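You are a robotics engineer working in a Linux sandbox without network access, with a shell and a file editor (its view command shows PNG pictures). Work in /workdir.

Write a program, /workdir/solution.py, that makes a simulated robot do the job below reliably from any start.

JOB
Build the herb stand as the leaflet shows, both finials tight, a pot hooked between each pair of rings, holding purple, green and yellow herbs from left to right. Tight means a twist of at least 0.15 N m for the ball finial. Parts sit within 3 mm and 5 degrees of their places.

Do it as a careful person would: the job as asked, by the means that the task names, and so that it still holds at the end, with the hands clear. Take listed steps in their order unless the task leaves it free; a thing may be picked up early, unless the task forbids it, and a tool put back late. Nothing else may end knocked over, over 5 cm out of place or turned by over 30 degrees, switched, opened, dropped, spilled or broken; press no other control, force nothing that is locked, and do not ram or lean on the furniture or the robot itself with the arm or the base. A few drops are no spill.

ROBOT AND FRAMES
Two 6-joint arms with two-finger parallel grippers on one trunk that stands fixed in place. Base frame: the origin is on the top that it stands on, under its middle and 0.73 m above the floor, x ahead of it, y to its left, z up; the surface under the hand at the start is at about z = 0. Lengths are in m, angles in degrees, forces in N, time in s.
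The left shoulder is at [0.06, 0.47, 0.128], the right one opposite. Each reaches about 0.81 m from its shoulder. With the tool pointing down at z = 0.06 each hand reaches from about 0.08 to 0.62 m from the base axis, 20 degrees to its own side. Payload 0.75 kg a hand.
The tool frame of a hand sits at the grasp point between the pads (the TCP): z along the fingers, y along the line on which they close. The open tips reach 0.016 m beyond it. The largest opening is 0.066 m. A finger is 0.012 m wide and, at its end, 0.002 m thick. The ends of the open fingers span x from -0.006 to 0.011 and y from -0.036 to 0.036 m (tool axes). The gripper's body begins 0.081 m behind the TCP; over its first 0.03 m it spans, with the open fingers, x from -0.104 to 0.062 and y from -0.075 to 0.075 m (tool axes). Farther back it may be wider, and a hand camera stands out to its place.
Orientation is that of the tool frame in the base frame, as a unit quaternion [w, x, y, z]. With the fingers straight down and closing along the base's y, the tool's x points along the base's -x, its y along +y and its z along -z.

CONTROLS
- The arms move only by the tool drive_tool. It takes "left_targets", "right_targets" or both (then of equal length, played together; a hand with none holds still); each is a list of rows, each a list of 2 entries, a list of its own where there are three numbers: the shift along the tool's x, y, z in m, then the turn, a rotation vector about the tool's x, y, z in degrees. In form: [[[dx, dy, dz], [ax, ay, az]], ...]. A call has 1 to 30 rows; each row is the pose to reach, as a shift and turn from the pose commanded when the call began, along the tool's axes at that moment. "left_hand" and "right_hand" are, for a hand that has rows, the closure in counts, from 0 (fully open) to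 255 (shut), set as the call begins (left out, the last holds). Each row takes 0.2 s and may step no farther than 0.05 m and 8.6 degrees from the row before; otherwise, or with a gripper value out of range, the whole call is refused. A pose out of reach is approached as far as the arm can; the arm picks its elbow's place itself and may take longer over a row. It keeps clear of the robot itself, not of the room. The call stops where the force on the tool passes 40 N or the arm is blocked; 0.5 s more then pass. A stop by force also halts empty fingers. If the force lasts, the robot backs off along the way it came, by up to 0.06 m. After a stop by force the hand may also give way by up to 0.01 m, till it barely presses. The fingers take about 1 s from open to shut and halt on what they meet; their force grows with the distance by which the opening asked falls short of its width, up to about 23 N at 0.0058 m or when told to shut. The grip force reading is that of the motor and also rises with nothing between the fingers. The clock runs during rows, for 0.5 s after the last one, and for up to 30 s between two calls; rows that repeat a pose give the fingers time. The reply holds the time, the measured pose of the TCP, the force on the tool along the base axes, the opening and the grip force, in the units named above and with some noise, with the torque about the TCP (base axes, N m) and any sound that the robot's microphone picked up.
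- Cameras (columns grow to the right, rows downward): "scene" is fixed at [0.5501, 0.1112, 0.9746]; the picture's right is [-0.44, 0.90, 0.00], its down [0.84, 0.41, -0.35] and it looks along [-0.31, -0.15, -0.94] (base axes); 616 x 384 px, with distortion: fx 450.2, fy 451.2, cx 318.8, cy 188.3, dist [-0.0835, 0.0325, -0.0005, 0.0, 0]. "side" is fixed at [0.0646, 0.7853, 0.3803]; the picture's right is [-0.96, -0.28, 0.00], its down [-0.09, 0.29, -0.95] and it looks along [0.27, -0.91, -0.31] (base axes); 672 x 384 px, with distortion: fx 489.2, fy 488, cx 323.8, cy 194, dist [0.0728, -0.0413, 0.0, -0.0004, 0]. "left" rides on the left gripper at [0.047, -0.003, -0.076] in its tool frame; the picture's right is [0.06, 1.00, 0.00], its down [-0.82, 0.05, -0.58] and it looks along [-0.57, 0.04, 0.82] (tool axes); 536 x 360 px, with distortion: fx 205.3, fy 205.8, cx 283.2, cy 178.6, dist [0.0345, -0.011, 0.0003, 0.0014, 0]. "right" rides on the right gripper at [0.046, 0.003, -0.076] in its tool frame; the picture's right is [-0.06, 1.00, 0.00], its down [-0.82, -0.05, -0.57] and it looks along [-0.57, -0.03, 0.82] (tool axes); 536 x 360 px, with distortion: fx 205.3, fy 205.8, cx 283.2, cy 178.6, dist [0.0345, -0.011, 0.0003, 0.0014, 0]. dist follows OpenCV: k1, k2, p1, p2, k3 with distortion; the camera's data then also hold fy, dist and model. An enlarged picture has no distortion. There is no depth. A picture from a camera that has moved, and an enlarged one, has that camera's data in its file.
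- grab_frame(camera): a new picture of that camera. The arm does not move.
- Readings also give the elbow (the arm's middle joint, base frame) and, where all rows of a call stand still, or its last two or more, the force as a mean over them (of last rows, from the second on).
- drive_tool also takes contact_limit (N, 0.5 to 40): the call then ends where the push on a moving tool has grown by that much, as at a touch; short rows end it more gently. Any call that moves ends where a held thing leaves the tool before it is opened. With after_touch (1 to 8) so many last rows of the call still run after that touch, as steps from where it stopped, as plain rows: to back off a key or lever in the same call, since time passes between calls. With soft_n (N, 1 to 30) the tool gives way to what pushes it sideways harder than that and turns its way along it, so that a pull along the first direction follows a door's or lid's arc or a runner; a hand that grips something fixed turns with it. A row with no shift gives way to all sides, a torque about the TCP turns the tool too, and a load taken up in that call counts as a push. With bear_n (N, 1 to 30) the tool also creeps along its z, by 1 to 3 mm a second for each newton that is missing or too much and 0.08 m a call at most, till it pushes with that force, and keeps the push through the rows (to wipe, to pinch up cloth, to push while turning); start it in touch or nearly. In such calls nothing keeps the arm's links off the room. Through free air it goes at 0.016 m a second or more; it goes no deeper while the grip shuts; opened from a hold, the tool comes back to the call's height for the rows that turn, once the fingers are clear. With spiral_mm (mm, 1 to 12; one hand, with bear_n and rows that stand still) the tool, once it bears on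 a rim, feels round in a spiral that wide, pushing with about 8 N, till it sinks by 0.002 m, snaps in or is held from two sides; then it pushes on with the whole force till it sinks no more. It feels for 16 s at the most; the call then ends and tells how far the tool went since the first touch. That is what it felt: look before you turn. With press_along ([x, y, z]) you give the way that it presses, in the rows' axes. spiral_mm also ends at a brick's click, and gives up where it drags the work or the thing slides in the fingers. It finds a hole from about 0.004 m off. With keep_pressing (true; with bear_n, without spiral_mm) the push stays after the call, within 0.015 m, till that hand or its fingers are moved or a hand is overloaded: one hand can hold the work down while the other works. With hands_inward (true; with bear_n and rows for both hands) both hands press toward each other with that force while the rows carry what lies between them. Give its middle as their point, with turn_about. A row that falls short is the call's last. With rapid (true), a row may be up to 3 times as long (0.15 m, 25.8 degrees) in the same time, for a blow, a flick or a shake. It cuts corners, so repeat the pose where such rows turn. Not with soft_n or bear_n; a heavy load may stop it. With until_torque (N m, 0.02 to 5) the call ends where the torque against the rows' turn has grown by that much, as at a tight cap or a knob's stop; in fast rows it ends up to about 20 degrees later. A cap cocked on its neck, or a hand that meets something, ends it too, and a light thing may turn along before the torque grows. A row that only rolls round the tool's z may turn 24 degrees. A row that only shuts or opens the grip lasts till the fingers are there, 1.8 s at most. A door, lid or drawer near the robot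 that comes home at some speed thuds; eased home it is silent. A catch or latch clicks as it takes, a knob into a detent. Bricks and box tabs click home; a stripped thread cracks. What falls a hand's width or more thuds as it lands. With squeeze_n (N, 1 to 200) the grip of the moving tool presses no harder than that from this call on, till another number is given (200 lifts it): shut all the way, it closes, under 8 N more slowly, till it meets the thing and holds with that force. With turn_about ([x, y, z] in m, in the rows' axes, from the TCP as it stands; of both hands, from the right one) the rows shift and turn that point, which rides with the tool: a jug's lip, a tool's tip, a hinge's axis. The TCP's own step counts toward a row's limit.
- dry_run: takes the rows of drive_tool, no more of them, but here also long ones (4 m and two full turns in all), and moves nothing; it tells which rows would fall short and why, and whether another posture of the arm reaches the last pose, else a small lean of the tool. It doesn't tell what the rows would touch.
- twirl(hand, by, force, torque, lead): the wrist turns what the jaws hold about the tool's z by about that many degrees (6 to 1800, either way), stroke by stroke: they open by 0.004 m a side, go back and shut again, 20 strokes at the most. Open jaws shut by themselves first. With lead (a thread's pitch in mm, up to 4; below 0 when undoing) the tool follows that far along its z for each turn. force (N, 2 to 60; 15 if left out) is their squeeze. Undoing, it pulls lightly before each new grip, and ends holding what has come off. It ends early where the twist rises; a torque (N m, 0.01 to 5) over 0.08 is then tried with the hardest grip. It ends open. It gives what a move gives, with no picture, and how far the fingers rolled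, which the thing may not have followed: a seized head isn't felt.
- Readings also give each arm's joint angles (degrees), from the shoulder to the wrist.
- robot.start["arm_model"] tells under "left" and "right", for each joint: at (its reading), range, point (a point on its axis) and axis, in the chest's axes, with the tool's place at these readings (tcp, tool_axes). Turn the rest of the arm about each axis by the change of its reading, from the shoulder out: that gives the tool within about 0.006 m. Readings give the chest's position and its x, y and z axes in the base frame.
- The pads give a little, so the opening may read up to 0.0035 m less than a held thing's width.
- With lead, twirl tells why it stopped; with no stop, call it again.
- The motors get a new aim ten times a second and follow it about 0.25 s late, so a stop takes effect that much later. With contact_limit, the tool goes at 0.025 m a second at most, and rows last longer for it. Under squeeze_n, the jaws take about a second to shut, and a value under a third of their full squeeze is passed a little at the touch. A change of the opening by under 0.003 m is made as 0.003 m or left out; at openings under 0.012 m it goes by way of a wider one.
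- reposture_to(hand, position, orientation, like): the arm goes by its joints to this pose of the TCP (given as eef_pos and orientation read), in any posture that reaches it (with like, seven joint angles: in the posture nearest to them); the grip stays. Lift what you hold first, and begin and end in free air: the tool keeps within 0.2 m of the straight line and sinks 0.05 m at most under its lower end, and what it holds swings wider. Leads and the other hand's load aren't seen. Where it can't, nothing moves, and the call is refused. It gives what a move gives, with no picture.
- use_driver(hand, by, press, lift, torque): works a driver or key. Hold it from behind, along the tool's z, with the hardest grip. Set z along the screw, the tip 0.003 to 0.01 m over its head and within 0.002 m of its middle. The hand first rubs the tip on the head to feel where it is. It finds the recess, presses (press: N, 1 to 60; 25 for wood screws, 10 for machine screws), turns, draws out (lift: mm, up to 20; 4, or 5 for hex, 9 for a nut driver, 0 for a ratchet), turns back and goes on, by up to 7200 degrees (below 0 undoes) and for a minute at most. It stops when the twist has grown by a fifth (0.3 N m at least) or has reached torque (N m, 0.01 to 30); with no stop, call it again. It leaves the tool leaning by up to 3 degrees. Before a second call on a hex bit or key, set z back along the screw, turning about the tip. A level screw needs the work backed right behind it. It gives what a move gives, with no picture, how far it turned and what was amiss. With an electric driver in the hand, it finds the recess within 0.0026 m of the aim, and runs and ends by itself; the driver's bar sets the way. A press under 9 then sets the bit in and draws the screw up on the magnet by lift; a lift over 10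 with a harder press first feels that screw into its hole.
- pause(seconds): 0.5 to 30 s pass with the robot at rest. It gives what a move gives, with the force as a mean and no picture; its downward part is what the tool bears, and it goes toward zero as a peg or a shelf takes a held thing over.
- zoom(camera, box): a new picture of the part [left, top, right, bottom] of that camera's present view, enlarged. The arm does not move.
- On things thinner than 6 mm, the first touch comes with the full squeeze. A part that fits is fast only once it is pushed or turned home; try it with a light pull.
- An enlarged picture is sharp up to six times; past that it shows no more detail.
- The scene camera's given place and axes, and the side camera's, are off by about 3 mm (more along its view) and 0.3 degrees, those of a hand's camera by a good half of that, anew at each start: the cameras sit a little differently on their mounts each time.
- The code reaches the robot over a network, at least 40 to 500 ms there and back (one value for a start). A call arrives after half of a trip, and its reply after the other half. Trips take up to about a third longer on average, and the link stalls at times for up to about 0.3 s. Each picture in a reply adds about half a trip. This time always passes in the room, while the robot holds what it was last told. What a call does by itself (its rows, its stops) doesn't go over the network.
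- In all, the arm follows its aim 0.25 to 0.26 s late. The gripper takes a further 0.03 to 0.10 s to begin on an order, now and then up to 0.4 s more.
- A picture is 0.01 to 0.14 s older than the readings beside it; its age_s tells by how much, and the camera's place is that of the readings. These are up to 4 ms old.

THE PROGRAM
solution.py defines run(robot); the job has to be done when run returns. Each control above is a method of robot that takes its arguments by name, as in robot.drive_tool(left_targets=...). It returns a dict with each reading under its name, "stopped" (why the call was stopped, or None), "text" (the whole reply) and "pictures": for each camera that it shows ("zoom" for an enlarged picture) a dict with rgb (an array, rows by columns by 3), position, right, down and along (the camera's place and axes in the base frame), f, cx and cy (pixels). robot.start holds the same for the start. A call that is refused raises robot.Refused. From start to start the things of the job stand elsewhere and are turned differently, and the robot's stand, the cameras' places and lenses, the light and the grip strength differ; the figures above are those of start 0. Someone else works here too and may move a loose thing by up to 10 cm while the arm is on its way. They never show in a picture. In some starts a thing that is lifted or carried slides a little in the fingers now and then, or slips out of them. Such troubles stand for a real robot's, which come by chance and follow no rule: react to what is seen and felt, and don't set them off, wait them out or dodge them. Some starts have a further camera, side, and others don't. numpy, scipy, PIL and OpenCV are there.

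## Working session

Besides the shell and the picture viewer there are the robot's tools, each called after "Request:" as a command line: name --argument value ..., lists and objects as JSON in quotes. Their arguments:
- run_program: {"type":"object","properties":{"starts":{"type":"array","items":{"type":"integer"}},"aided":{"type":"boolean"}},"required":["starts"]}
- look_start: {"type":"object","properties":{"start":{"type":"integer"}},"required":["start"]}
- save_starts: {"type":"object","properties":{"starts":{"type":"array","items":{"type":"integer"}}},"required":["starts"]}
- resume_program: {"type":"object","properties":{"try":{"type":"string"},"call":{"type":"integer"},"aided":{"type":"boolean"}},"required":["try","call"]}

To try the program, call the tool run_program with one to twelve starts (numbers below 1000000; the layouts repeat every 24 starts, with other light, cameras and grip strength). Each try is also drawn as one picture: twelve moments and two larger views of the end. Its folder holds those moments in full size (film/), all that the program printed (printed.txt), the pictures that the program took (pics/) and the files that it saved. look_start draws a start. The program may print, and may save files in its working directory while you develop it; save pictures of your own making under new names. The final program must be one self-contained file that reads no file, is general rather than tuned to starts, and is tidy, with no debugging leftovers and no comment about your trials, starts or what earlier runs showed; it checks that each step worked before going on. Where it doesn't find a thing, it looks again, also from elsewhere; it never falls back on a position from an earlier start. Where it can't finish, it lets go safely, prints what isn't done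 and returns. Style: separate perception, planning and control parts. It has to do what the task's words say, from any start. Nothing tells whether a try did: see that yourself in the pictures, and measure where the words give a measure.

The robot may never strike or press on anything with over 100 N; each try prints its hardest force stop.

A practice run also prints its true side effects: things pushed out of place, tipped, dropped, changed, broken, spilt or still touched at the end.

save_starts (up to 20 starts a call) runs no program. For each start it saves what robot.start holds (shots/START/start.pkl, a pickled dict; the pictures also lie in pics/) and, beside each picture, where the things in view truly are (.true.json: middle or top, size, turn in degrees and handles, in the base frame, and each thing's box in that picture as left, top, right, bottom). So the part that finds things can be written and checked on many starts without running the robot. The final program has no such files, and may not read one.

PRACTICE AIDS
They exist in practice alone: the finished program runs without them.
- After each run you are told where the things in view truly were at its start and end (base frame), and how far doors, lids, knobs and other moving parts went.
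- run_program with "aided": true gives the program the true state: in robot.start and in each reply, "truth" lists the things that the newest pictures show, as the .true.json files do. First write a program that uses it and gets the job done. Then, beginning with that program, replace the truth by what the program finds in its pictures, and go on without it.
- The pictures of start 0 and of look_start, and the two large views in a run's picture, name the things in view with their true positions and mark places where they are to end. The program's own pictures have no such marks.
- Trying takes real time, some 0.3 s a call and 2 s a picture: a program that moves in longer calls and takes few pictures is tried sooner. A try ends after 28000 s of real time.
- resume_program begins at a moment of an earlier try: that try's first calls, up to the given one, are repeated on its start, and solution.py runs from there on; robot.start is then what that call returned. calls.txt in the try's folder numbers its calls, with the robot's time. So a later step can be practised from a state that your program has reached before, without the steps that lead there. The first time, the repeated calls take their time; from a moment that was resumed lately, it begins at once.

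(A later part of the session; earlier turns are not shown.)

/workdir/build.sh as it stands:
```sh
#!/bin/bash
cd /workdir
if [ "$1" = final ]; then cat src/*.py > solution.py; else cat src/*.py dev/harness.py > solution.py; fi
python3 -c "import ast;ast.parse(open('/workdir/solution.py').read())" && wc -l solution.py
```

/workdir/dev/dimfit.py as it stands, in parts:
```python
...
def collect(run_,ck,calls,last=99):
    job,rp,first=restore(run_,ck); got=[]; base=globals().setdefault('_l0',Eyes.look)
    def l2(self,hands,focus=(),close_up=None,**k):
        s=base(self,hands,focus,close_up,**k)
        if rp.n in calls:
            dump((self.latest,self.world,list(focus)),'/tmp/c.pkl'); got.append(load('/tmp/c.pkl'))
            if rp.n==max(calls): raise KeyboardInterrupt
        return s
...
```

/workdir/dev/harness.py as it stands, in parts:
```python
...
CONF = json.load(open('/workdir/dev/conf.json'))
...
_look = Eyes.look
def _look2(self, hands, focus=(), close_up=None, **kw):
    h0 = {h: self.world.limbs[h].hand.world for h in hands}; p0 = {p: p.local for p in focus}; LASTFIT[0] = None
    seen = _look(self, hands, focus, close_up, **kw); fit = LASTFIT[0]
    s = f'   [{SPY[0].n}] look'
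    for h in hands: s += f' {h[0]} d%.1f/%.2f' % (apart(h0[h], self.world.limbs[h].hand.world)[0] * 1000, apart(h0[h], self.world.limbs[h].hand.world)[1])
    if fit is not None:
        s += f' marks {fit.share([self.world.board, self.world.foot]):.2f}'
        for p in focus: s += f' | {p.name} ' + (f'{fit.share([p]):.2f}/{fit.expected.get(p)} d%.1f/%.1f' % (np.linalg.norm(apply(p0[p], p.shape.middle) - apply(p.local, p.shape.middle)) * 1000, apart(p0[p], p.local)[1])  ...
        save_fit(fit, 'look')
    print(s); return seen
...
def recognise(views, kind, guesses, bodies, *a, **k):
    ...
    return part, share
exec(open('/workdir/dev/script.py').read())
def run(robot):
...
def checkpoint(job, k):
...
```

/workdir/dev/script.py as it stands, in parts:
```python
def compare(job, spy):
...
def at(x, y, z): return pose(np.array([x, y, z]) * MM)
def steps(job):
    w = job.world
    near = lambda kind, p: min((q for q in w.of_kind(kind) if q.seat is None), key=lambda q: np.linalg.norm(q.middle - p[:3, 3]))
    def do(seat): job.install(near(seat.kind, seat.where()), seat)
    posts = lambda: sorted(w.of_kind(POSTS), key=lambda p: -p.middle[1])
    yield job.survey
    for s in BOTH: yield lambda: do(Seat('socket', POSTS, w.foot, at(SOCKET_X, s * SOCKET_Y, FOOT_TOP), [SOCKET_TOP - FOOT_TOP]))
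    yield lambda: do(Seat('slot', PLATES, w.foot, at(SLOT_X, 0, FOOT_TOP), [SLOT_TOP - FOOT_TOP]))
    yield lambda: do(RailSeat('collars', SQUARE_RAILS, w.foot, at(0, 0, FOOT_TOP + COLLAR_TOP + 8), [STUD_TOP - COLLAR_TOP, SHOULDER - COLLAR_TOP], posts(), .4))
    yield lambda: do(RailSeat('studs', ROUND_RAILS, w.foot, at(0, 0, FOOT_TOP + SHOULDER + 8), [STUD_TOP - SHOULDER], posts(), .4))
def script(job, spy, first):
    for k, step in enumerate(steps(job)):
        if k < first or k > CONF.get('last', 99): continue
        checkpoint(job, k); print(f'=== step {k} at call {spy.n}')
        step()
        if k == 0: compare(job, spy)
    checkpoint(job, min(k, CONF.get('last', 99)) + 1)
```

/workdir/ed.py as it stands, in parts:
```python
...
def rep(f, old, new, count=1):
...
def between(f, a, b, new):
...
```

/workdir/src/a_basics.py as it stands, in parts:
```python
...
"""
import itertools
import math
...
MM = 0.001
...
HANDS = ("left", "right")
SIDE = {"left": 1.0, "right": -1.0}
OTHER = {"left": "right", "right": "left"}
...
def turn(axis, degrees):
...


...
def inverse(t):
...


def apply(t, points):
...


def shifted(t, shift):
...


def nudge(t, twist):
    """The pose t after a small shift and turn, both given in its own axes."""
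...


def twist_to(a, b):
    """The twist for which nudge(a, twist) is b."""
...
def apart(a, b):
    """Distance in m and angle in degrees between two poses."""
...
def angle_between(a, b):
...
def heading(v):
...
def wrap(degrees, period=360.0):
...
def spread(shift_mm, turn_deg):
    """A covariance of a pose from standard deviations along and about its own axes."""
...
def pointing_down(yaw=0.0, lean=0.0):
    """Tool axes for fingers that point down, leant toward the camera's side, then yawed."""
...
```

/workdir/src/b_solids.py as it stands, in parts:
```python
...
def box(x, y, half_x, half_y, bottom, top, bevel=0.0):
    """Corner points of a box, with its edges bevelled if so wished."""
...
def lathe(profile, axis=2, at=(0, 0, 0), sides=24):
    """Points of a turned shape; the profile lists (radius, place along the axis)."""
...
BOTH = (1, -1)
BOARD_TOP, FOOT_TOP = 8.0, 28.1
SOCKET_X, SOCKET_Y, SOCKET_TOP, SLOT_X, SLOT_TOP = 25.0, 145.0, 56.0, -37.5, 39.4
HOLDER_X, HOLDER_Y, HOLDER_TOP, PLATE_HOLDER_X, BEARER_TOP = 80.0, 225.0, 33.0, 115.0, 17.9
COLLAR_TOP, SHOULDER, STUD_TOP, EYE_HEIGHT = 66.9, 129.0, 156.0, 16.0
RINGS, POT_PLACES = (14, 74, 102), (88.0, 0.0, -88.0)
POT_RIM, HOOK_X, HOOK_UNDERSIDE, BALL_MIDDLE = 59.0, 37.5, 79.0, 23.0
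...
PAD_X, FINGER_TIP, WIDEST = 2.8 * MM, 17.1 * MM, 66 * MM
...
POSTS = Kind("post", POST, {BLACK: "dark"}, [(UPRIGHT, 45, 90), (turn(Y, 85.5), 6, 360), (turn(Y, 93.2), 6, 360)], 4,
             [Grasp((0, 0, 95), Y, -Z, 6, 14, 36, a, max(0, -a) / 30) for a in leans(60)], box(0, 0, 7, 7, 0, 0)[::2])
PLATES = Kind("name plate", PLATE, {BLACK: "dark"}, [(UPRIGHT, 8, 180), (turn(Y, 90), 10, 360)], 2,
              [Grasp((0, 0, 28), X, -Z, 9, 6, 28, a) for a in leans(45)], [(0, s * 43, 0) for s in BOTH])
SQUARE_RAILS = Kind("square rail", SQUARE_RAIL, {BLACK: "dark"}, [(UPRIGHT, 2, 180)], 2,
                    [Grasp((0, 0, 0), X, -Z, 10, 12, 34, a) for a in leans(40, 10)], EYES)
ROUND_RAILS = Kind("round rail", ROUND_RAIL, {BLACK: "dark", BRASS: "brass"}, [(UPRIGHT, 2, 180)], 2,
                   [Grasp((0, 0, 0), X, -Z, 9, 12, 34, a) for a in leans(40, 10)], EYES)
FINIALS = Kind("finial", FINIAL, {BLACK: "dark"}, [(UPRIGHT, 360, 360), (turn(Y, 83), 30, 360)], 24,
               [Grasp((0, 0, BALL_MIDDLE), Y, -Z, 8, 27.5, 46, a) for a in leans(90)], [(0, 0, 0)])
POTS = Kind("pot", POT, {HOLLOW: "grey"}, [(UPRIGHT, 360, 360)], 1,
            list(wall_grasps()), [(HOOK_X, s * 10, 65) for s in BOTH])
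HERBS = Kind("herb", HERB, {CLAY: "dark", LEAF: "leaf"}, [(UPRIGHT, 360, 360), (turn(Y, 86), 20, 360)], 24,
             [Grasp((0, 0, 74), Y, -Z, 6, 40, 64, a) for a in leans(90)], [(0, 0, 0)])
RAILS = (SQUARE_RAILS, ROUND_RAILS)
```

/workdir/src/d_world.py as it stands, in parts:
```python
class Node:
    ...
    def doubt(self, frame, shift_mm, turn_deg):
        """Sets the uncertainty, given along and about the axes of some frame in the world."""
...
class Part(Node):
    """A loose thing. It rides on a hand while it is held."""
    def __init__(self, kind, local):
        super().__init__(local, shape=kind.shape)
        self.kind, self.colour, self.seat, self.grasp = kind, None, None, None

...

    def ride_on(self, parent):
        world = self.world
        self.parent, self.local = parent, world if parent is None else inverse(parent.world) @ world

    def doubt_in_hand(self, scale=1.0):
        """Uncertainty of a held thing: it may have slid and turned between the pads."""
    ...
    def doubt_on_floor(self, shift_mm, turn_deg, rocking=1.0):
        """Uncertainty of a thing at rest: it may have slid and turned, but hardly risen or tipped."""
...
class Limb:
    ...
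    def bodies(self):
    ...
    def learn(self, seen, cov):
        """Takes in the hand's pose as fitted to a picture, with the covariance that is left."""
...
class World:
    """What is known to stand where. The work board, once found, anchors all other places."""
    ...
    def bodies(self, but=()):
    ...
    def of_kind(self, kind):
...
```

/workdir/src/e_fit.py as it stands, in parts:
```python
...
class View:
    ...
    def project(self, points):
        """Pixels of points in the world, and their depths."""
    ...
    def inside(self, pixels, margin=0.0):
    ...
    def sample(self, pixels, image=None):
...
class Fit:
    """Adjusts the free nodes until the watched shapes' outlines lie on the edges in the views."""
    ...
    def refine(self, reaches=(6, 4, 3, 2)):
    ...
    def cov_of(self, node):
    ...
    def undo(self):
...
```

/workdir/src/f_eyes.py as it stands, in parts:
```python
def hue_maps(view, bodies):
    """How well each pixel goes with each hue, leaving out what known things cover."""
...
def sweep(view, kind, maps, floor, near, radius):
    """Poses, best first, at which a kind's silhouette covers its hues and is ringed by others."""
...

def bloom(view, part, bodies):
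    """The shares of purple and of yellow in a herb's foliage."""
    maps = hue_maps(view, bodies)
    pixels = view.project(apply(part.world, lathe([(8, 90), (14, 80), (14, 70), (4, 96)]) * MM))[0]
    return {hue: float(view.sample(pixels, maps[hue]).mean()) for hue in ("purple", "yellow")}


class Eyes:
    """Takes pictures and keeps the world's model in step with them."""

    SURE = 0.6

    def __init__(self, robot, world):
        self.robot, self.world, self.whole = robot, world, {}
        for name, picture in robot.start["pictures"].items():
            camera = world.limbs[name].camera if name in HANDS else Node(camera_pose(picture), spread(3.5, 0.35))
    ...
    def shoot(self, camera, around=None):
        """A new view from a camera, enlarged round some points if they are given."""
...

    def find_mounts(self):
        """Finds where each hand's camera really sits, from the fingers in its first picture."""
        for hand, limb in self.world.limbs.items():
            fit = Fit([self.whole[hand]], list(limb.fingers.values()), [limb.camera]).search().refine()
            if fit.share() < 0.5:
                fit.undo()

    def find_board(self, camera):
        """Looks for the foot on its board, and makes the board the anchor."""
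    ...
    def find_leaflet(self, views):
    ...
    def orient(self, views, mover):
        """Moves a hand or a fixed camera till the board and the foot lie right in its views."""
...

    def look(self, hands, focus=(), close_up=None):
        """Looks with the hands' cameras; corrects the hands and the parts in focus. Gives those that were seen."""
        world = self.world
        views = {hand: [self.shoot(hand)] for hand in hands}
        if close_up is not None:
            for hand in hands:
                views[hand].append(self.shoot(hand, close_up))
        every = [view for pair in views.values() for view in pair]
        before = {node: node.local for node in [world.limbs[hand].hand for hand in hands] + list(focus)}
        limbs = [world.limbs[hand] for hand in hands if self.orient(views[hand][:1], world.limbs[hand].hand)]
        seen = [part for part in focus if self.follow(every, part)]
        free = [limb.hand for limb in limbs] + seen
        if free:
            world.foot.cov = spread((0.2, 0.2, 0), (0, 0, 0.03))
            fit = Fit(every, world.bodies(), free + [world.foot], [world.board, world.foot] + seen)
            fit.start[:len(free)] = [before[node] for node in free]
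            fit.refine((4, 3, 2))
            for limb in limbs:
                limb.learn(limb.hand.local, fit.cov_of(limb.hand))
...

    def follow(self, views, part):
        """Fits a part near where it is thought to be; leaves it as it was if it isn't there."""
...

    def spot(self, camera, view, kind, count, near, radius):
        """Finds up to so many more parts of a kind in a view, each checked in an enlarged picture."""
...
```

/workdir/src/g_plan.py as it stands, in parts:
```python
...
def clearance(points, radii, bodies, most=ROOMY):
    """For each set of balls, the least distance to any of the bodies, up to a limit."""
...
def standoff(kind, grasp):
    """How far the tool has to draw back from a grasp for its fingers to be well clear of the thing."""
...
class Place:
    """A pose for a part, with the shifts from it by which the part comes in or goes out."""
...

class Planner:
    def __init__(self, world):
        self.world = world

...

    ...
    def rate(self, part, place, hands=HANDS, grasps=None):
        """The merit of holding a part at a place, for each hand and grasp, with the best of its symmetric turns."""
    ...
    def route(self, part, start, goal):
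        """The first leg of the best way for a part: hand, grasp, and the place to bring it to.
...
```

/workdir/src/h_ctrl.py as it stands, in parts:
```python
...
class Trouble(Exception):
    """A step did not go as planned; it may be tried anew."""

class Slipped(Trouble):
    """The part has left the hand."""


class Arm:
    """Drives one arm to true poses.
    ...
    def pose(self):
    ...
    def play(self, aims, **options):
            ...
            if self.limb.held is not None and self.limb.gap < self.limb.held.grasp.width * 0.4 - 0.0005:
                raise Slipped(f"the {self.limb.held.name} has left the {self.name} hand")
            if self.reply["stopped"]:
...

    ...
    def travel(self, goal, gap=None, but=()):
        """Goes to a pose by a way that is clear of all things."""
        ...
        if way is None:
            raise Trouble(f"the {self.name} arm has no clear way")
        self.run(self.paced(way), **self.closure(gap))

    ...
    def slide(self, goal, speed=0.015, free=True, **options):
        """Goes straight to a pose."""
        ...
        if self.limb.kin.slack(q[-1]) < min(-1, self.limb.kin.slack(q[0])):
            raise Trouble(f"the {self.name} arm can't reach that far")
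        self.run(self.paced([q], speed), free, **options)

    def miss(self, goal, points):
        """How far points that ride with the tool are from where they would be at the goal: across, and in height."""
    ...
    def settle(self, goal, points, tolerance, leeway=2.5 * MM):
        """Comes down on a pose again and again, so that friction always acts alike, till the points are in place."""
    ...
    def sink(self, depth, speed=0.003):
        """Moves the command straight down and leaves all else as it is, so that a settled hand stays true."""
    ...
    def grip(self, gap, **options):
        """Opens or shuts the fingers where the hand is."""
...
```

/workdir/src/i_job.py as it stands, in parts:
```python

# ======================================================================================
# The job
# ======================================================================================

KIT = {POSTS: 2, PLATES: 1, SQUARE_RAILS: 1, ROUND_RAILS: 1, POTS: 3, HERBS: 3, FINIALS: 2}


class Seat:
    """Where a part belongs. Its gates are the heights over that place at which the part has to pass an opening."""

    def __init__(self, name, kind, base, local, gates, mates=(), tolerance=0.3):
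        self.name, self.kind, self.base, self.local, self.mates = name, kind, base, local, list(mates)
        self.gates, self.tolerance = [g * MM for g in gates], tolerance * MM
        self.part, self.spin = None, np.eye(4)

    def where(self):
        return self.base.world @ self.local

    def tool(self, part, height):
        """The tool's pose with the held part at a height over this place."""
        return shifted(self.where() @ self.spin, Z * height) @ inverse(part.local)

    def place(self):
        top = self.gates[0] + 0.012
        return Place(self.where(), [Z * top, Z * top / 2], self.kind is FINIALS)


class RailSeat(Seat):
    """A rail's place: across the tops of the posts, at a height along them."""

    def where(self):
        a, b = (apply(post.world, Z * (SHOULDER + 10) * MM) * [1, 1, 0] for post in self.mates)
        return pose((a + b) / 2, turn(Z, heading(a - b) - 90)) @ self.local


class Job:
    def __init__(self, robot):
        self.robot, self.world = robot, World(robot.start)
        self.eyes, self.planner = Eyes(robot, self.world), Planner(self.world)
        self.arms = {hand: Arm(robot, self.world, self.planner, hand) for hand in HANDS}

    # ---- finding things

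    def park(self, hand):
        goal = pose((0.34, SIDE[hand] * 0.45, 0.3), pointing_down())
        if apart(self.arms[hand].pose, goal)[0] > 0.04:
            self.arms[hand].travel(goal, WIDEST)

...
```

```bash
cd /workdir; python3 - <<'E'
from ed import *
between('f',"    def look(self, hands","    def follow(self",'''    def look(self, hands, focus=(), close_ups=()):
        """Looks with the hands' cameras, and enlarged round points with any camera.

        Corrects the hands, the cameras and the parts in focus, and gives the parts that were seen.
        """
        world = self.world
        limbs = [world.limbs[hand] for hand in hands]
        views = [self.shoot(hand) for hand in hands] + [self.shoot(camera, points) for camera, points in close_ups]
        cameras = list({self.whole[camera].camera for camera, _ in close_ups if camera not in HANDS})
        before = {node: node.local for node in [limb.hand for limb in limbs] + list(focus)}
        for limb, view in zip(limbs, views):
            self.orient([view], limb.hand)
        seen = [part for part in focus if self.follow(views, part)]
        free = [limb.hand for limb in limbs] + seen
        world.foot.cov = spread((0.2, 0.2, 0), (0, 0, 0.03))
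        fit = Fit(views, world.bodies(), free + cameras + [world.foot], [world.board, world.foot] + seen)
        fit.start[:len(free)] = [before[node] for node in free]
        fit.refine((4, 3, 2))
        for limb in limbs:
            limb.learn(limb.hand.local, fit.cov_of(limb.hand))
        for part in seen:
            part.cov = fit.cov_of(part)
        for camera in cameras:
            camera.cov = fit.cov_of(camera) + spread(0.1, 0.005)
        self.latest = views
        return seen

''')
between('f',"    def spot(self, camera",None,'''    def confirm(self, camera, part):
        """Whether an enlarged picture shows a part just where it is thought to be."""
        view = self.shoot(camera, part.corners())
        fit = Fit([view], self.world.bodies([part]) + [part], [part], [part]).search(draws=300).refine((5, 3, 2))
        if fit.share() > self.SURE and fit.matched[part] >= 20:
            return True
        fit.undo()
        return False

    def spot(self, camera, view, kind, count, near, radius):
        """Finds up to so many more parts of a kind in a view, each checked in an enlarged picture."""
        world, found, tries = self.world, [], 0
        guesses = [guess for _, guess in sweep(view, kind, hue_maps(view, world.bodies()), world.floor, near, radius)]
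        while guesses and len(found) < count and tries < count + 5:
            middle, tries = apply(guesses[0], kind.shape.middle), tries + 1
            here = [np.linalg.norm((apply(g, kind.shape.middle) - middle)[:2]) < 0.025 for g in guesses]
            rivals, guesses = list(itertools.compress(guesses, here))[:2], [g for g, h in zip(guesses, here) if not h]
            points = apply(rivals[0], kind.shape.points)
            close = self.shoot(camera, np.concatenate([points, middle + np.kron([[1], [-1]], np.eye(3)) * 0.05]))
            maps = hue_maps(close, world.bodies())
            rivals += [g for _, g in sweep(close, kind, maps, world.floor, middle, 0.02 if kind in RAILS else 0.035)[:3]]
            part, share = recognise([close], kind, rivals, world.bodies())
            if share > self.SURE and (kind not in RAILS or has_rings(close, maps, part) == (kind is ROUND_RAILS)):
                part.bloom = bloom(close, maps, part) if kind is HERBS else None
                world.parts.append(part)
                found.append(part)
                guesses = [g for g in guesses if clearance(apply(g, kind.shape.middle)[None], 0.0, [part]) > 0.012]
        return found
''')
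between('f',"def bloom(view","class Eyes",'''def bloom(view, maps, part):
    """The shares of purple and of yellow in a herb's foliage."""
    pixels = view.project(apply(part.world, lathe([(8, 90), (14, 80), (14, 70), (4, 96)]) * MM))[0]
    return {hue: float(view.sample(pixels, maps[hue]).mean()) for hue in ("purple", "yellow")}


def has_rings(view, maps, rail):
    """Whether brass shows on a rail's bar at most of the places where the round rail has its rings."""
    bar = np.array([[(0, s * y + d, 3) for d in np.arange(-4, 4.1, 0.5)] for s in BOTH for y in RINGS]) * MM
    return np.sum(view.sample(view.project(apply(rail.world, bar))[0], maps["brass"]).max(1) > 0.5) >= 4


''')
rep('d','''    def ride_on(self, parent):''','''    def corners(self, margin=0.012):
        """The corners of a box round the part, in the world."""
        half = (self.shape.high - self.shape.low) / 2 + margin
        return apply(self.world, self.shape.middle + half * box(0, 0, 1, 1, -1, 1))

    def ride_on(self, parent):''')
rep('d',"self.kind, self.colour, self.seat, self.grasp = kind, None, None, None","self.kind, self.colour, self.bloom, self.seat, self.grasp = kind, None, None, None, None")
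# planner: seats
rep('g','''class Planner:
    def __init__''','''class Seat:
    """Where a part belongs: a pose in the axes of another thing.

    Its gates are the heights over that pose at which the part passes an opening, each with the
    aim that this takes (both in mm). Its mates are the parts that have those openings.
    """

    def __init__(self, name, kind, base, at, gates, mates=(), colour=None):
        self.name, self.kind, self.base, self.local = name, kind, base, pose(np.array(at) * MM)
        self.gates, self.mates, self.colour = np.array(gates) * MM, list(mates), colour
        self.part, self.spin = None, np.eye(4)

    def where(self):
        return self.base.world @ self.local

    def shift(self, height):
        """From the seat to where the part is at a height on its way in."""
        return Z * height

    def above(self, height):
        return shifted(self.where() @ self.spin, self.shift(height))

    def height(self, part):
        """How far each of a part's key points is over its place."""
        return (apply(part.world, part.kind.keys) - apply(self.above(0), part.kind.keys))[:, 2]

    def place(self):
        top = self.gates[0, 0] + 0.014
        return Place(self.where(), [self.shift(top), self.shift(top / 2)], self.kind is FINIALS)


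class RailSeat(Seat):
    """A rail's place: across the tops of the posts."""

    def where(self):
        a, b = (apply(post.world, Z * (SHOULDER + 10) * MM) * [1, 1, 0] for post in self.mates)
        return pose((a + b) / 2, turn(Z, heading(a - b) - 90)) @ self.local


class StudSeat(Seat):
    """A finial's place: upright under the top of a post's stud."""

    def where(self):
        return pose(apply(self.base.world, Z * STUD_TOP * MM)) @ self.local


class HookSeat(Seat):
    """A pot's place on the round rail. The pot comes from the robot's side and meets the rail with the flare of its hook."""

    def where(self):
        return pose(self.base.world[:3, 3], turn(Z, wrap(heading(self.base.world[:3, 1]) - 90, 180))) @ self.local

    def shift(self, height):
        return Z * height - self.where()[:3, 0] * np.interp(height, [0.004, 0.012, 0.024, 0.031], [0, 0.0014, 0.0014, 0.012])


class Planner:
    def __init__''')
open('/workdir/src/i_job.py','w').write('''
# ======================================================================================
# The job: finding the parts
# ======================================================================================

KIT = {ROUND_RAILS: 1, SQUARE_RAILS: 1, POSTS: 2, PLATES: 1, POTS: 3, HERBS: 3, FINIALS: 2}
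HOLDERS = [(POSTS, (HOLDER_X, s * HOLDER_Y, BOARD_TOP)) for s in BOTH] + [(PLATES, (PLATE_HOLDER_X, 0, BOARD_TOP))]
COLOURS = ("purple", "green", "yellow")


class Scout:
    """Moves the arms out of the way or to good viewpoints, and has the eyes find what is missing."""

    def __init__(self, world, eyes, arms):
        self.world, self.eyes, self.arms = world, eyes, arms

    def park(self, hand):
        arm, goal = self.arms[hand], pose((0.34, SIDE[hand] * 0.45, 0.3), pointing_down())
        if apart(arm.pose, goal)[0] > 0.04:
            arm.travel(goal, None if arm.limb.held else WIDEST)

    def viewpoints(self):
        """Yields camera after camera: the fixed ones with the arms parked, then the hands' from over the table."""
        for hand in HANDS:
            self.park(hand)
        yield from (camera for camera in ("scene", "side", "scene") if camera in self.eyes.whole)
        for hand in HANDS:
            for x, y in ((0.24, 0.3), (0.36, 0.3), (0.33, 0.14), (0.2, 0.1)):
                with contextlib.suppress(NoWay):
                    self.arms[hand].travel(pose((x, SIDE[hand] * y, 0.28), pointing_down(0, 15)))
                    if self.world.board is not None:
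                        self.eyes.look([hand])
                    yield hand
            self.park(hand)

    def survey(self):
        world, eyes = self.world, self.eyes
        eyes.find_mounts()
        camera = next((camera for camera in self.viewpoints() if eyes.find_board(camera)), None)
        if camera is None:
            raise Trouble("the foot of the stand is not to be seen")
        eyes.find_leaflet([eyes.shoot(camera)])
        for kind, home in HOLDERS:
            part = Part(kind, world.board.world @ pose(np.array(home) * MM))
            part.doubt_on_floor(0.6, 1.5)
            if eyes.confirm(camera, part):
                world.parts.append(part)
        self.search()
        for hand in HANDS:
            for at, yaw in (((-0.08, 0.14, 0.23), 0), ((-0.03, 0.2, 0.24), -90)):
                with contextlib.suppress(NoWay):
                    self.arms[hand].travel(world.board.world @ pose(np.multiply(at, [1, SIDE[hand], 1]), pointing_down(SIDE[hand] * yaw)))
                    eyes.look([hand])
            self.park(hand)

    def missing(self):
        return {kind: count - len(self.world.of_kind(kind)) for kind, count in KIT.items() if len(self.world.of_kind(kind)) < count}

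    def search(self):
        """Looks for the parts of the kit whose places aren't known."""
        world = self.world
        for round_, camera in enumerate(self.viewpoints()):
            view = self.eyes.shoot(camera)
            if camera == "side":
                self.eyes.orient([view], view.camera)
            for kind, count in self.missing().items():
                likely = kind in RAILS and round_ == 0
                near = apply(world.board.world, (-0.125 if likely else 0, 0, 0))
                self.eyes.spot(camera, view, kind, count, near, 0.15 if likely else 0.7)
            if not self.missing():
                break
        herbs = [herb for herb in world.of_kind(HERBS) if herb.colour is None]
        left = [colour for colour in COLOURS if colour not in [herb.colour for herb in world.of_kind(HERBS)]]
        names = max(itertools.permutations(left, len(herbs)), key=lambda order: sum(h.bloom.get(c, 0.1) for h, c in zip(herbs, order)))
        for herb, colour in zip(herbs, names):
            herb.colour = colour

    def lose(self, part):
        """Forgets a part that isn't where it was thought to be."""
        if part.seat is not None:
            part.seat.part = None
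        self.world.parts.remove(part)
''')
open('/workdir/src/j_job.py','w').write('''

# ======================================================================================
# The job: handling the parts
# ======================================================================================

HOVER = 0.004


class Job:
    def __init__(self, robot):
        self.robot, self.world = robot, World(robot.start)
        self.eyes, self.planner = Eyes(robot, self.world), Planner(self.world)
        self.arms = {hand: Arm(robot, self.world, self.planner, hand) for hand in HANDS}
        self.scout = Scout(self.world, self.eyes, self.arms)
        self.seats = []

    # ---- taking and leaving

    def pick(self, arm, part, grasp, start):
        """Takes a part up. Gives False if it was found a little elsewhere, so that the plan has to be made anew."""
        limb, kind = arm.limb, part.kind
        part.local = part.local @ self.planner.rate(part, start, [arm.name], [grasp])[arm.name, grasp][1]
        planned, back = part.world, pose(-Z * standoff(kind, grasp))
        arm.travel(planned @ grasp.tool @ back, grasp.opening)
        part.doubt_on_floor(2.5, 1 if kind in RAILS else 4, 2)
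        if part not in self.eyes.look([arm.name], [part], [(arm.name, part.corners())]):
            raise Lost(part, "is not where it was")
        if apart(planned, part.world)[0] > 0.008 or apart(planned, part.world)[1] > 15:
            return False
        arm.slide(part.world @ grasp.tool @ back)
        arm.slide(part.world @ grasp.tool @ pose(-Z * 0.005))
        part.doubt_on_floor(1, 0.3 if kind in RAILS else 2, 1.5)
        if part not in self.eyes.look([arm.name], [part]):
            arm.slide(arm.pose @ back)
            raise Lost(part, "is not between the fingers")
        arm.settle(part.world @ grasp.tool, [grasp.point], 0.8 * MM, 1.5 * MM)
        arm.grip(0.0)
        print("gripped", part.name, round(limb.gap * 1000, 1), arm.reply[arm.name + "_finger_force"])
        if not grasp.width - 0.012 < limb.gap < grasp.width + 0.006:
            arm.grip(grasp.opening)
            arm.slide(arm.pose @ back)
            raise Lost(part, "was not caught")
        part.ride_on(limb.hand)
        part.grasp, limb.held = grasp, part
        off = twist_to(pose(grasp.point), part.local @ grasp.tool @ pose(grasp.point)) * [1, 0, 1, 0, 1, 0]
        part.local = nudge(pose(grasp.point), off) @ pose(-grasp.point) @ inverse(grasp.tool)
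        arm.slide(shifted(arm.pose, start.way[0]), 0.01)
        self.check_hold(arm)
        return True

    def check_hold(self, arm, scale=1.0, also=(), close_ups=()):
        """Looks how the held part lies in the fingers."""
        part = arm.limb.held
        for widening in (1, 4):
            part.doubt_in_hand(max(scale * widening, widening - 1))
            if part in self.eyes.look([arm.name], [part, *also], close_ups):
                return
        raise Trouble(f"the {part.name} is not to be seen in the {arm.name} hand")

    def let_go(self, arm):
        part, limb = arm.limb.held, arm.limb
        grasp = part.grasp
        part.ride_on(None)
        part.grasp = limb.held = None
        arm.grip(grasp.opening)
        arm.slide(arm.pose @ pose(-Z * standoff(part.kind, grasp)))

    def put_down(self, arm, part, place):
        at = place.at @ self.planner.rate(part, place, [arm.name], [part.grasp])[arm.name, part.grasp][1]
        arm.travel(shifted(at, Z * 0.014) @ inverse(part.local))
        self.check_hold(arm)
        arm.settle(shifted(at, Z * 0.005) @ inverse(part.local), [part.grasp.point], 2 * MM, 2 * MM)
        arm.sink(part.world[2, 3] - at[2, 3] + 0.001)
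        self.let_go(arm)
        part.local = at
        part.doubt_on_floor(2, 4, 2)
        if part not in self.eyes.look([arm.name], [part]):
            raise Lost(part, "did not stay where it was put")

    # ---- fitting

    def look_at_seat(self, arm, seat, scale):
        """Looks closely at a held part and at what it is to meet."""
        part = arm.limb.held
        spots = [key + box(0, 0, 0.025, 0.025, -0.03, 0.03) for key in apply(part.world, part.kind.keys)]
        close_ups = [(arm.name, np.concatenate(spots))]
        if part.kind in RAILS:
            close_ups = [(camera, spot) for camera in ("scene", arm.name) for spot in spots if self.eyes.faces(camera, spot.mean(0))]
        for mate in seat.mates:
            mate.doubt(mate.world, 0.2, 0.15)
        self.check_hold(arm, scale, seat.mates, close_ups)

    def align(self, arm, part, seat, height, tolerance):
        """Brings a held part to just over an opening, by eye."""
        for round_ in range(4):
            self.look_at_seat(arm, seat, 1.0 if round_ == 0 else 0.3)
            goal, keys = seat.above(height) @ inverse(part.local), apply(part.local, part.kind.keys)
            across, up = arm.miss(goal, keys)
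            print(f"   align miss {across * 1000:.2f} {up * 1000:.1f}")
            if round_ and across < 1.5 * tolerance and up < 0.003:
                return
            if across > 0.004 or up > 0.005:
                arm.slide(goal, 0.006)
            arm.settle(goal, keys, tolerance)
            print(f"   settled {np.array(arm.miss(goal, keys)) * 1000}")
            if tolerance > 1 * MM:
                return

    def pass_gate(self, arm, part, seat, gate):
        """Lowers a held part through an opening; tells whether it went."""
        depth = seat.height(part).max() - gate + 0.004
        for step in (depth, 0.003, 0.003):
            arm.sink(step)
            print(f"   sunk {step * 1000:.1f}: over gate {(seat.height(part) - gate) * 1000} F {arm.reply[arm.name + '_ft_force']}")
            if seat.height(part).max() < gate - 0.003:
                break
        if part.kind in RAILS:
            self.look_at_seat(arm, seat, 0.5)
            print(f"   seen over gate {(seat.height(part) - gate) * 1000}")
        return seat.height(part).max() < gate - 0.002

    def lower_home(self, arm, part, seat):
        """Lowers a held part the rest of the way, till its seat bears it."""
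        if seat.height(part).mean() > 0.008:
            arm.slide(seat.above(0.005) @ inverse(part.local), 0.005, False)
        for _ in range(3):
            before = seat.height(part).mean()
            arm.sink(np.clip(before + 0.001, 0.002, 0.006))
            print(f"   home: {seat.height(part) * 1000} F {arm.reply[arm.name + '_ft_force']}")
            if seat.height(part).mean() < 0.0005 or before - seat.height(part).mean() < 0.0008:
                break

    def insert(self, arm, part, seat):
        seat.spin = np.eye(4)
        seat.spin = self.planner.rate(part, seat.place(), [arm.name], [part.grasp])[arm.name, part.grasp][1]
        arm.travel(seat.above(seat.gates[0, 0] + 0.014) @ inverse(part.local))
        for gate, tolerance in seat.gates:
            for _ in range(5):
                self.align(arm, part, seat, gate + HOVER, tolerance)
                if self.pass_gate(arm, part, seat, gate):
                    break
                arm.slide(shifted(arm.pose, Z * (gate + 2 * HOVER - seat.height(part).min())), 0.008)
            else:
                raise Trouble(f"the {part.name} would not go in")
        self.lower_home(arm, part, seat)
        self.let_go(arm)
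        part.local = seat.above(0)
        part.doubt(part.world, (1, 1, 2), 1.5)
        if part not in self.eyes.look([arm.name], [part], [(arm.name, part.corners())]):
            raise Lost(part, "did not stay in its place")
        print("   seated off", twist_to(seat.above(0), part.world) * [1e3, 1e3, 1e3, 57, 57, 57])
        part.seat, seat.part = seat, part

    def advance(self, part, seat):
        """Brings a part to its seat, or one leg of the way."""
        start, goal = Place(part.world, [Z * (0.045 if part.kind is POSTS else 0.03)]), seat.place()
        leg = self.planner.route(part, start, goal)
        if leg is None:
            raise Trouble(f"no grasp brings the {part.name} to its place")
        hand, grasp, place = leg
        print(f"{part.name} -> {seat.name}: {hand} lean {grasp.lean}", "direct" if place is goal else f"via {place.at[:3, 3] * 1000} tilt {angle_between(place.at[:3, 2], Z):.0f}")
        self.scout.park(OTHER[hand])
        if self.pick(self.arms[hand], part, grasp, start):
            if place is goal:
                self.insert(self.arms[hand], part, seat)
            else:
                self.put_down(self.arms[hand], part, place)

    def fill(self, seat):
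        for _ in range(8):
            loose = [p for p in self.world.of_kind(seat.kind) if p.seat is None and p.colour == seat.colour]
            self.advance(min(loose, key=lambda p: np.linalg.norm(p.middle - seat.where()[:3, 3])), seat)
            if seat.part is not None:
                return

    def leaflet_steps(self):
        """Yields the seats in the leaflet's order; each is worked out from the parts that are in place by then."""
        foot, posts, pots = self.world.foot, [], []
        for s in BOTH:
            yield (seat := Seat("post", POSTS, foot, (SOCKET_X, s * SOCKET_Y, FOOT_TOP), [(SOCKET_TOP - FOOT_TOP, 0.35)]))
            posts.append(seat.part)
        yield Seat("name plate", PLATES, foot, (SLOT_X, 0, FOOT_TOP), [(SLOT_TOP - FOOT_TOP, 0.35)])
        yield RailSeat("square rail", SQUARE_RAILS, foot, (0, 0, FOOT_TOP + COLLAR_TOP + 8),
                       [(STUD_TOP - COLLAR_TOP, 1.2), (SHOULDER - COLLAR_TOP, 0.35)], posts)
        yield (rail := RailSeat("round rail", ROUND_RAILS, foot, (0, 0, FOOT_TOP + SHOULDER + 8), [(STUD_TOP - SHOULDER, 0.4)], posts))
        for post in posts:
            yield StudSeat("finial", FINIALS, post, (0, 0, SHOULDER + EYE_HEIGHT - STUD_TOP), [(STUD_TOP - SHOULDER - EYE_HEIGHT, 0.4)], [post])
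        for y in POT_PLACES:
            yield (seat := HookSeat("pot", POTS, rail.part, (-HOOK_X, y, 5.9 - HOOK_UNDERSIDE), [(17, 0.6)], [rail.part]))
            pots.append(seat.part)
        for pot, colour in zip(pots, COLOURS):
            yield Seat(f"{colour} herb", HERBS, pot, (0, 0, 2), [(POT_RIM - 2, 1.2)], [pot], colour)
''')
rep('h','''class Slipped(Trouble):
    """The part has left the hand."""
''','''class NoWay(Trouble):
    """An arm can't get to a pose."""


class Lost(Trouble):
    """A part is not where it was thought to be."""

    def __init__(self, part, how):
        super().__init__(f"the {part.name} {how}")
        self.part = part
''')
rep('h','''raise Slipped(f"the {self.limb.held.name} has left the {self.name} hand")''','''raise Lost(self.limb.held, f"has left the {self.name} hand")''')
rep('h','''raise Trouble(f"the {self.name} arm has no clear way")''','''raise NoWay(f"the {self.name} arm has no clear way")''')
rep('h','''raise Trouble(f"the {self.name} arm can't reach that far")''','''raise NoWay(f"the {self.name} arm can't reach that far")''')
rep('a',"import itertools","import contextlib\nimport itertools")
rep('f',"    def find_mounts(self):",'''    def faces(self, camera, point):
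        """Whether a point lies well within a camera's picture."""
        pixel, depth = self.whole[camera].project(point)
        return depth > 0.03 and self.whole[camera].inside(pixel, 8)

    def find_mounts(self):''')
rep('dev/harness.py',"def _look2(self, hands, focus=(), close_up=None, **kw):","def _look2(self, hands, focus=(), close_up=(), **kw):")
between('dev/script.py',"def steps(job):",None,'''def script(job, spy, first):
    last = CONF.get('last', 99)
    if first == 0:
        checkpoint(job, 0); job.scout.survey(); compare(job, spy)
    for k, seat in enumerate(job.leaflet_steps(), 1):
        if k < first: seat.part = job.seats[k - 1].part; continue
        job.seats = job.seats[:k - 1]
        checkpoint(job, k)
        if k > last: return
        print(f'=== step {k} {seat.name} at call {spy.n} t {spy.t}')
        job.seats.append(seat); job.fill(seat)
    checkpoint(job, k + 1)
''')
E
sed -i 's/close_up=None/close_up=()/' dev/dimfit.py; echo '{"last":5}' > dev/conf.json; ./build.sh
```

```text
1915 solution.py
```

Request:
run_program --starts '[0,1,5]' --aided true

```text
start 0: the program ran to its end; ended at 391 s after 283 calls; force stops 0; side effects: hr plate is still touched; picture: runs/015_start0/film.png
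truly, at the start (base frame, m): name plate middle [0.425, 0.017, 0.026], turned -90.0 degrees; square post middle [0.39, -0.208, 0.086], turned -90.0 degrees; square rail middle [0.214, 0.017, 0.026], turned -90.0 degrees; hanging pot middle [0.37, 0.321, 0.049], turned -69.0 degrees; round rail middle [0.156, 0.017, 0.024], turned -90.0 degrees; purple lavender bunch middle [0.142, -0.242, 0.06], turned 77.0 degrees; yellow camomile bunch middle [0.403, -0.287, 0.06], turned -136.0 degrees; hanging pot middle [0.261, 0.337, 0.049], turned -90.0 degrees; green basil bunch middle [0.229, -0.338, 0.06], turned -76.0 degrees; square post middle [0.39, 0.242, 0.086], turned -90.0 degrees; hanging pot middle [0.216, 0.242, 0.049], turned -90.0 degrees; ball finial middle [0.316, 0.257, 0.021], turned 81.0 degrees; ball finial middle [0.31, -0.208, 0.027], turned -90.0 degrees; herb stand foot middle [0.31, 0.017, 0.032], turned -90.0 degrees; white work board middle [0.29, 0.017, 0.017], turned -90.0 degrees; leaflet middle [0.59, -0.017, 0.133], turned -90.0 degrees
truly, at the end (base frame, m): name plate middle [0.273, 0.019, 0.065], turned -90.0 degrees; square post middle [0.335, -0.128, 0.106], turned 0.0 degrees; square rail middle [0.214, 0.017, 0.026], turned -90.0 degrees; hanging pot middle [0.37, 0.321, 0.049], turned -69.0 degrees; round rail middle [0.156, 0.017, 0.024], turned -90.0 degrees; purple lavender bunch middle [0.142, -0.242, 0.06], turned 77.0 degrees; yellow camomile bunch middle [0.403, -0.287, 0.06], turned -136.0 degrees; hanging pot middle [0.261, 0.337, 0.049], turned -90.0 degrees; green basil bunch middle [0.229, -0.338, 0.06], turned -76.0 degrees; square post middle [0.335, 0.163, 0.106], turned -180.0 degrees; hanging pot middle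 [0.216, 0.242, 0.049], turned -90.0 degrees; ball finial middle [0.316, 0.257, 0.021], turned 81.0 degrees; ball finial middle [0.31, -0.208, 0.027], turned -90.0 degrees; herb stand foot middle [0.31, 0.017, 0.032], turned -90.0 degrees; white work board middle [0.29, 0.017, 0.017], turned -90.0 degrees; leaflet middle [0.59, -0.017, 0.133], turned -90.0 degrees

start 1: the program ran to its end; ended at 179 s after 119 calls; force stops 0; side effects: none; picture: runs/015_start1/film.png
truly, at the start (base frame, m): name plate middle [0.375, -0.033, 0.026], turned -90.0 degrees; square post middle [0.34, -0.258, 0.086], turned -90.0 degrees; square rail middle [0.154, -0.06, 0.026], turned 88.0 degrees; hanging pot middle [0.316, 0.281, 0.049], turned 31.0 degrees; round rail middle [0.106, -0.033, 0.024], turned -90.0 degrees; purple lavender bunch middle [0.194, -0.376, 0.06], turned -176.0 degrees; yellow camomile bunch middle [0.334, -0.382, 0.06], turned 61.0 degrees; hanging pot middle [0.211, 0.287, 0.049], turned -90.0 degrees; green basil bunch middle [0.097, -0.297, 0.06], turned -82.0 degrees; square post middle [0.34, 0.192, 0.086], turned -90.0 degrees; hanging pot middle [0.166, 0.192, 0.049], turned -90.0 degrees; ball finial middle [0.26, 0.192, 0.027], turned -90.0 degrees; ball finial middle [0.26, -0.258, 0.027], turned -90.0 degrees; herb stand foot middle [0.26, -0.033, 0.032], turned -90.0 degrees; white work board middle [0.24, -0.033, 0.017], turned -90.0 degrees; leaflet middle [0.521, 0.057, 0.133], turned -89.0 degrees
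truly, at the end (base frame, m): name plate middle [0.375, -0.033, 0.026], turned -90.0 degrees; square post middle [0.285, -0.178, 0.106], turned 0.0 degrees; square rail middle [0.154, -0.06, 0.026], turned 88.0 degrees; hanging pot middle [0.316, 0.281, 0.049], turned 31.0 degrees; round rail middle [0.106, -0.033, 0.024], turned -90.0 degrees; purple lavender bunch middle [0.194, -0.376, 0.06], turned -176.0 degrees; yellow camomile bunch middle [0.334, -0.382, 0.06], turned 61.0 degrees; hanging pot middle [0.211, 0.287, 0.049], turned -90.0 degrees; green basil bunch middle [0.097, -0.297, 0.06], turned -82.0 degrees; square post middle [0.285, 0.112, 0.106], turned 180.0 degrees; hanging pot middle [0.166, 0.192, 0.049], turned -90.0 degrees; ball finial middle [0.26, 0.192, 0.027], turned -90.0 degrees; ball finial middle [0.26, -0.258, 0.027], turned -90.0 degrees; herb stand foot middle [0.26, -0.033, 0.032], turned -90.0 degrees; white work board middle [0.24, -0.033, 0.017], turned -90.0 degrees; leaflet middle [0.521, 0.057, 0.133], turned -89.0 degrees

start 5: the program ran to its end; ended at 446 s after 323 calls; force stops 0; side effects: hr plate is still touched; picture: runs/015_start5/film.png
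truly, at the start (base frame, m): name plate middle [0.425, 0.017, 0.026], turned -90.0 degrees; square post middle [0.39, -0.208, 0.086], turned -90.0 degrees; square rail middle [0.214, 0.017, 0.026], turned -90.0 degrees; hanging pot middle [0.376, 0.337, 0.049], turned -90.0 degrees; round rail middle [0.156, 0.017, 0.024], turned -90.0 degrees; purple lavender bunch middle [0.305, -0.322, 0.06], turned -173.0 degrees; yellow camomile bunch middle [0.421, -0.314, 0.06], turned -49.0 degrees; hanging pot middle [0.261, 0.337, 0.049], turned -90.0 degrees; green basil bunch middle [0.168, -0.338, 0.06], turned -108.0 degrees; square post middle [0.39, 0.242, 0.086], turned -90.0 degrees; hanging pot middle [0.216, 0.242, 0.049], turned -90.0 degrees; ball finial middle [0.31, 0.242, 0.027], turned -90.0 degrees; ball finial middle [0.31, -0.208, 0.027], turned -90.0 degrees; herb stand foot middle [0.31, 0.017, 0.032], turned -90.0 degrees; white work board middle [0.29, 0.017, 0.017], turned -90.0 degrees; leaflet middle [0.571, 0.031, 0.133], turned -88.0 degrees
truly, at the end (base frame, m): name plate middle [0.274, 0.017, 0.063], turned -90.0 degrees; square post middle [0.336, -0.128, 0.106], turned 0.0 degrees; square rail middle [0.214, 0.017, 0.026], turned -90.0 degrees; hanging pot middle [0.376, 0.337, 0.049], turned -90.0 degrees; round rail middle [0.156, 0.017, 0.024], turned -90.0 degrees; purple lavender bunch middle [0.305, -0.322, 0.06], turned -172.0 degrees; yellow camomile bunch middle [0.421, -0.314, 0.06], turned -49.0 degrees; hanging pot middle [0.261, 0.337, 0.049], turned -90.0 degrees; green basil bunch middle [0.168, -0.338, 0.06], turned -108.0 degrees; square post middle [0.336, 0.162, 0.106], turned -180.0 degrees; hanging pot middle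 [0.216, 0.242, 0.049], turned -90.0 degrees; ball finial middle [0.31, 0.242, 0.027], turned -90.0 degrees; ball finial middle [0.31, -0.208, 0.027], turned -90.0 degrees; herb stand foot middle [0.311, 0.017, 0.032], turned -90.0 degrees; white work board middle [0.29, 0.017, 0.017], turned -90.0 degrees; leaflet middle [0.571, 0.031, 0.133], turned -88.0 degrees
```

```bash
cd /workdir; cat > dev/show.sh <<'E'
#!/bin/bash
# show.sh RUN [from-pattern] : compact log
sed -n "/${2:-.}/,\$p" /workdir/runs/$1/dev.txt | grep -v '^ *File\|^ *[~^]' | sed 's/  */ /g; s/\[ /[/g; s/np.float64//g' | cut -c1-${W:-170}
E
chmod +x dev/show.sh; dev/show.sh 015_start0 | head -100; dev/show.sh 015_start1 "step 3"
```

```text
 [9] recognise round rail 0.94 [142. 12. 23.] tilt 14 head 1
 [10] recognise square rail 0.97 [201. 12. 25.] tilt 1 head 0
 [11] recognise pot 0.79 [247. 332. 49.] tilt 1 head 0
 [12] recognise pot 0.82 [203. 237. 49.] tilt 1 head 1
 [13] recognise pot 0.90 [357. 316. 50.] tilt 0 head 21
 [14] recognise herb 0.77 [129. -248. 59.] tilt 0 head -0
 [15] recognise herb 0.83 [217. -343. 59.] tilt 0 head -0
 [16] recognise herb 0.33 [110. -267. 22.] tilt 86 head 40
 [17] recognise herb 0.78 [391. -292. 60.] tilt 1 head -0
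 [18] recognise finial 0.73 [302. 251. 21.] tilt 83 head 180
 [19] recognise finial 0.92 [297. -213. 27.] tilt 2 head -0
 [21] look l d8.8/3.66 marks 0.92
 [23] look l d0.5/0.12 marks 0.93
 [26] look r d17.6/2.77 marks 0.90
 [28] look r d1.8/0.18 marks 0.92
anchor off [-13.65 -6.01 0. ] 0.08715785457365921 leaflet [-0.41 -0.06]
 post ~ square post [0.2 1.3 -0. ] yaw tilt 1 0 
 post ~ square post [1.1 0.8 -0.2] yaw tilt 1 0 
 name plate ~ name plate [0.8 1.3 -0.1] yaw tilt 0 0 
 round rail ~ round rail [-0.2 1.3 -0.9] yaw 1 tilt 14 11 
 square rail ~ square rail [0.2 1. -0.9] yaw 0 tilt 1 0 
 pot ~ hanging pot [-0. 1. 0.1] yaw 0 tilt 1 0 
 pot ~ hanging pot [0.3 0.9 0.3] yaw 1 tilt 1 0 
 pot ~ hanging pot [1.1 0.7 1.4] yaw 0 tilt 0 0 
 purple herb ~ purple lavender bunch [0.8 0.4 -0.6] yaw tilt 0 0 {'purple': 0.81, 'yellow': 0.0}
 green herb ~ green basil bunch [1.2 0.7 -0.7] yaw tilt 0 0 {'purple': 0.0, 'yellow': 0.0}
 yellow herb ~ yellow camomile bunch [1.3 1.5 -0.5] yaw tilt 1 0 {'purple': 0.0, 'yellow': 0.65}
 finial ~ ball finial [-0.8 0.3 0.5] yaw tilt 83 87 
 finial ~ ball finial [0.6 0.9 -0.3] yaw tilt 2 0 
=== step 1 post at call 29 t 58.2
post -> post: left lean 0 direct
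 [32] look l d2.4/0.41 marks 0.92 | post 0.85/125 d0.7/1.7
 [35] look l d0.6/0.06 marks 0.86 | post 0.87/103 d1.1/0.2
gripped post 13.4 23.4
 [40] look l d0.6/0.05 marks 0.84 | post 0.93/82 d1.3/2.1
 [43] look l d0.5/0.13 marks 0.87 | post 0.85/92 d0.9/0.7
 align miss 3.27 10.7
 settled [0.45 0.05]
 [50] look l d0.6/0.09 marks 0.87 | post 0.83/88 d0.0/0.0
 align miss 0.32 0.1
 sunk 8.1: over gate [-3.33 -3.38 -3.27 -3.32] F [1.4, -2.0, 2.0]
 home: [0.94 0.93 1.01 0.99] F [1.2, -1.1, 11.0]
 home: [0.89 0.87 0.99 0.98] F [0.9, -0.2, 14.1]
 [58] look l d1.4/0.07 marks 0.96 | post 0.84/88 d0.8/0.7
 seated off [-1.37 0.19 -0.18 0.33 0.52 -0.29]
=== step 2 post at call 58 t 94.7
post -> post: right lean 0 direct
 [62] look r d1.2/0.22 marks 0.85 | post 0.87/112 d0.5/0.9
 [65] look r d0.4/0.13 marks 0.89 | post 0.85/101 d1.0/1.0
gripped post 13.4 22.6
 [69] look r d1.0/0.14 marks 0.87 | post 0.99/90 d1.4/1.8
 [72] look r d3.3/0.10 marks 0.86 | post 0.90/90 d0.4/0.3
 align miss 5.03 13.0
 settled [0.33 0.85]
 [82] look r d0.8/0.05 marks 0.85 | post 0.89/88 d0.1/0.3
 align miss 0.77 0.3
 settled [0.27 0.11]
 [91] look r d0.5/0.13 marks 0.85 | post 0.86/91 d0.1/0.3
 align miss 0.52 0.3
 sunk 7.8: over gate [-1.49 -1.53 -1.49 -1.53] F [1.6, 4.4, 1.0]
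 sunk 3.0: over gate [-4.54 -4.56 -4.48 -4.51] F [2.2, 4.4, -0.2]
 home: [1.66 1.59 1.83 1.76] F [0.4, 1.0, 5.2]
 home: [1.51 1.4 1.72 1.61] F [1.8, 1.8, 11.9]
 [100] look r d0.8/0.09 marks 0.96 | post 0.72/89 d1.5/0.8
 seated off [-1.37 0.05 -1.44 -0.15 0.77 0.02]
=== step 3 name plate at call 100 t 152.4
name plate -> name plate: right lean -15 direct
 [103] look r d1.8/0.32 marks 0.94 | name plate 0.86/117 d0.9/2.1
 [106] look r d0.6/0.14 marks 0.95 | name plate 0.75/105 d0.2/1.7
gripped name plate 5.0 23.2
 [115] look r d1.4/0.10 marks 0.86 | name plate 1.00/78 d1.4/1.4
 [118] look r d2.2/0.49 marks 0.79 | name plate 0.99/133 d1.0/1.2
 align miss 1.04 13.9
 settled [0.29 0.13]
 [131] look r d2.6/0.16 marks 0.73 | name plate 0.97/130 d0.1/0.1
 align miss 2.38 1.7
 settled [0.35 0.68]
 [138] look r d0.8/0.32 marks 0.74 | name plate 0.94/126 d0.1/0.2
 align miss 0.76 0.6
 settled [0.59 0.89]
 [150] look r d0.8/0.15 marks 0.76 | name plate 0.95/102 d0.1/0.2
 align miss 0.42 0.9
 sunk 8.9: over gate [0.65 1.36] F [-0.2, 1.6, 1.1]
 sunk 3.0: over gate [-0.3 0.78] F [1.2, 2.4, 5.7]
 sunk 3.0: over gate [-0.58 0.87] F [0.4, 2.7, 9.9]
 [156] look r d0.7/0.18 marks 0.75 | name plate 0.98/127 d0.1/1.6
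 align miss 0.71 1.2
 settled [0.56 0.28]
 [166] look r d0.9/0.09 marks 0.77 | name plate 0.97/128 d0.1/0.1
 align miss 1.10 0.6
 settled [0.22 1.1 ]
 [170] look r d0.5/0.19 marks 0.75 | name plate 0.98/126 d0.2/0.4
 align miss 0.41 0.8
 sunk 7.2: over gate [0.93 1.54] F [0.3, 0.2, 5.2]
 sunk 3.0: over gate [0.1 0.95] F [-0.3, -0.9, 8.4]
 sunk 3.0: over gate [-0.35 1.13] F [-0.5, -1.1, 10.3]
 [176] look r d0.3/0.07 marks 0.77 | name plate 0.99/127 d0.6/1.0
 align miss 3.18 3.5
 settled [0.46 0.85]
 [190] look r d0.4/0.13 marks 0.80 | name plate 0.97/122 d0.1/0.1
=== step 3 name plate at call 112 t 170.2
name plate -> name plate: right lean 0 direct
 [115] look r d0.6/0.36 marks 0.93 | name plate 0.88/110 d1.3/1.0
 [118] look r d0.8/0.05 marks 0.88 | name plate UNSEEN
Traceback (most recent call last):
<run_path>.Lost: the name plate is not between the fingers
calls 119 t 178.8 real 184 {'drive_tool': 100, 'grab_frame': 20, 'zoom': 25}
```

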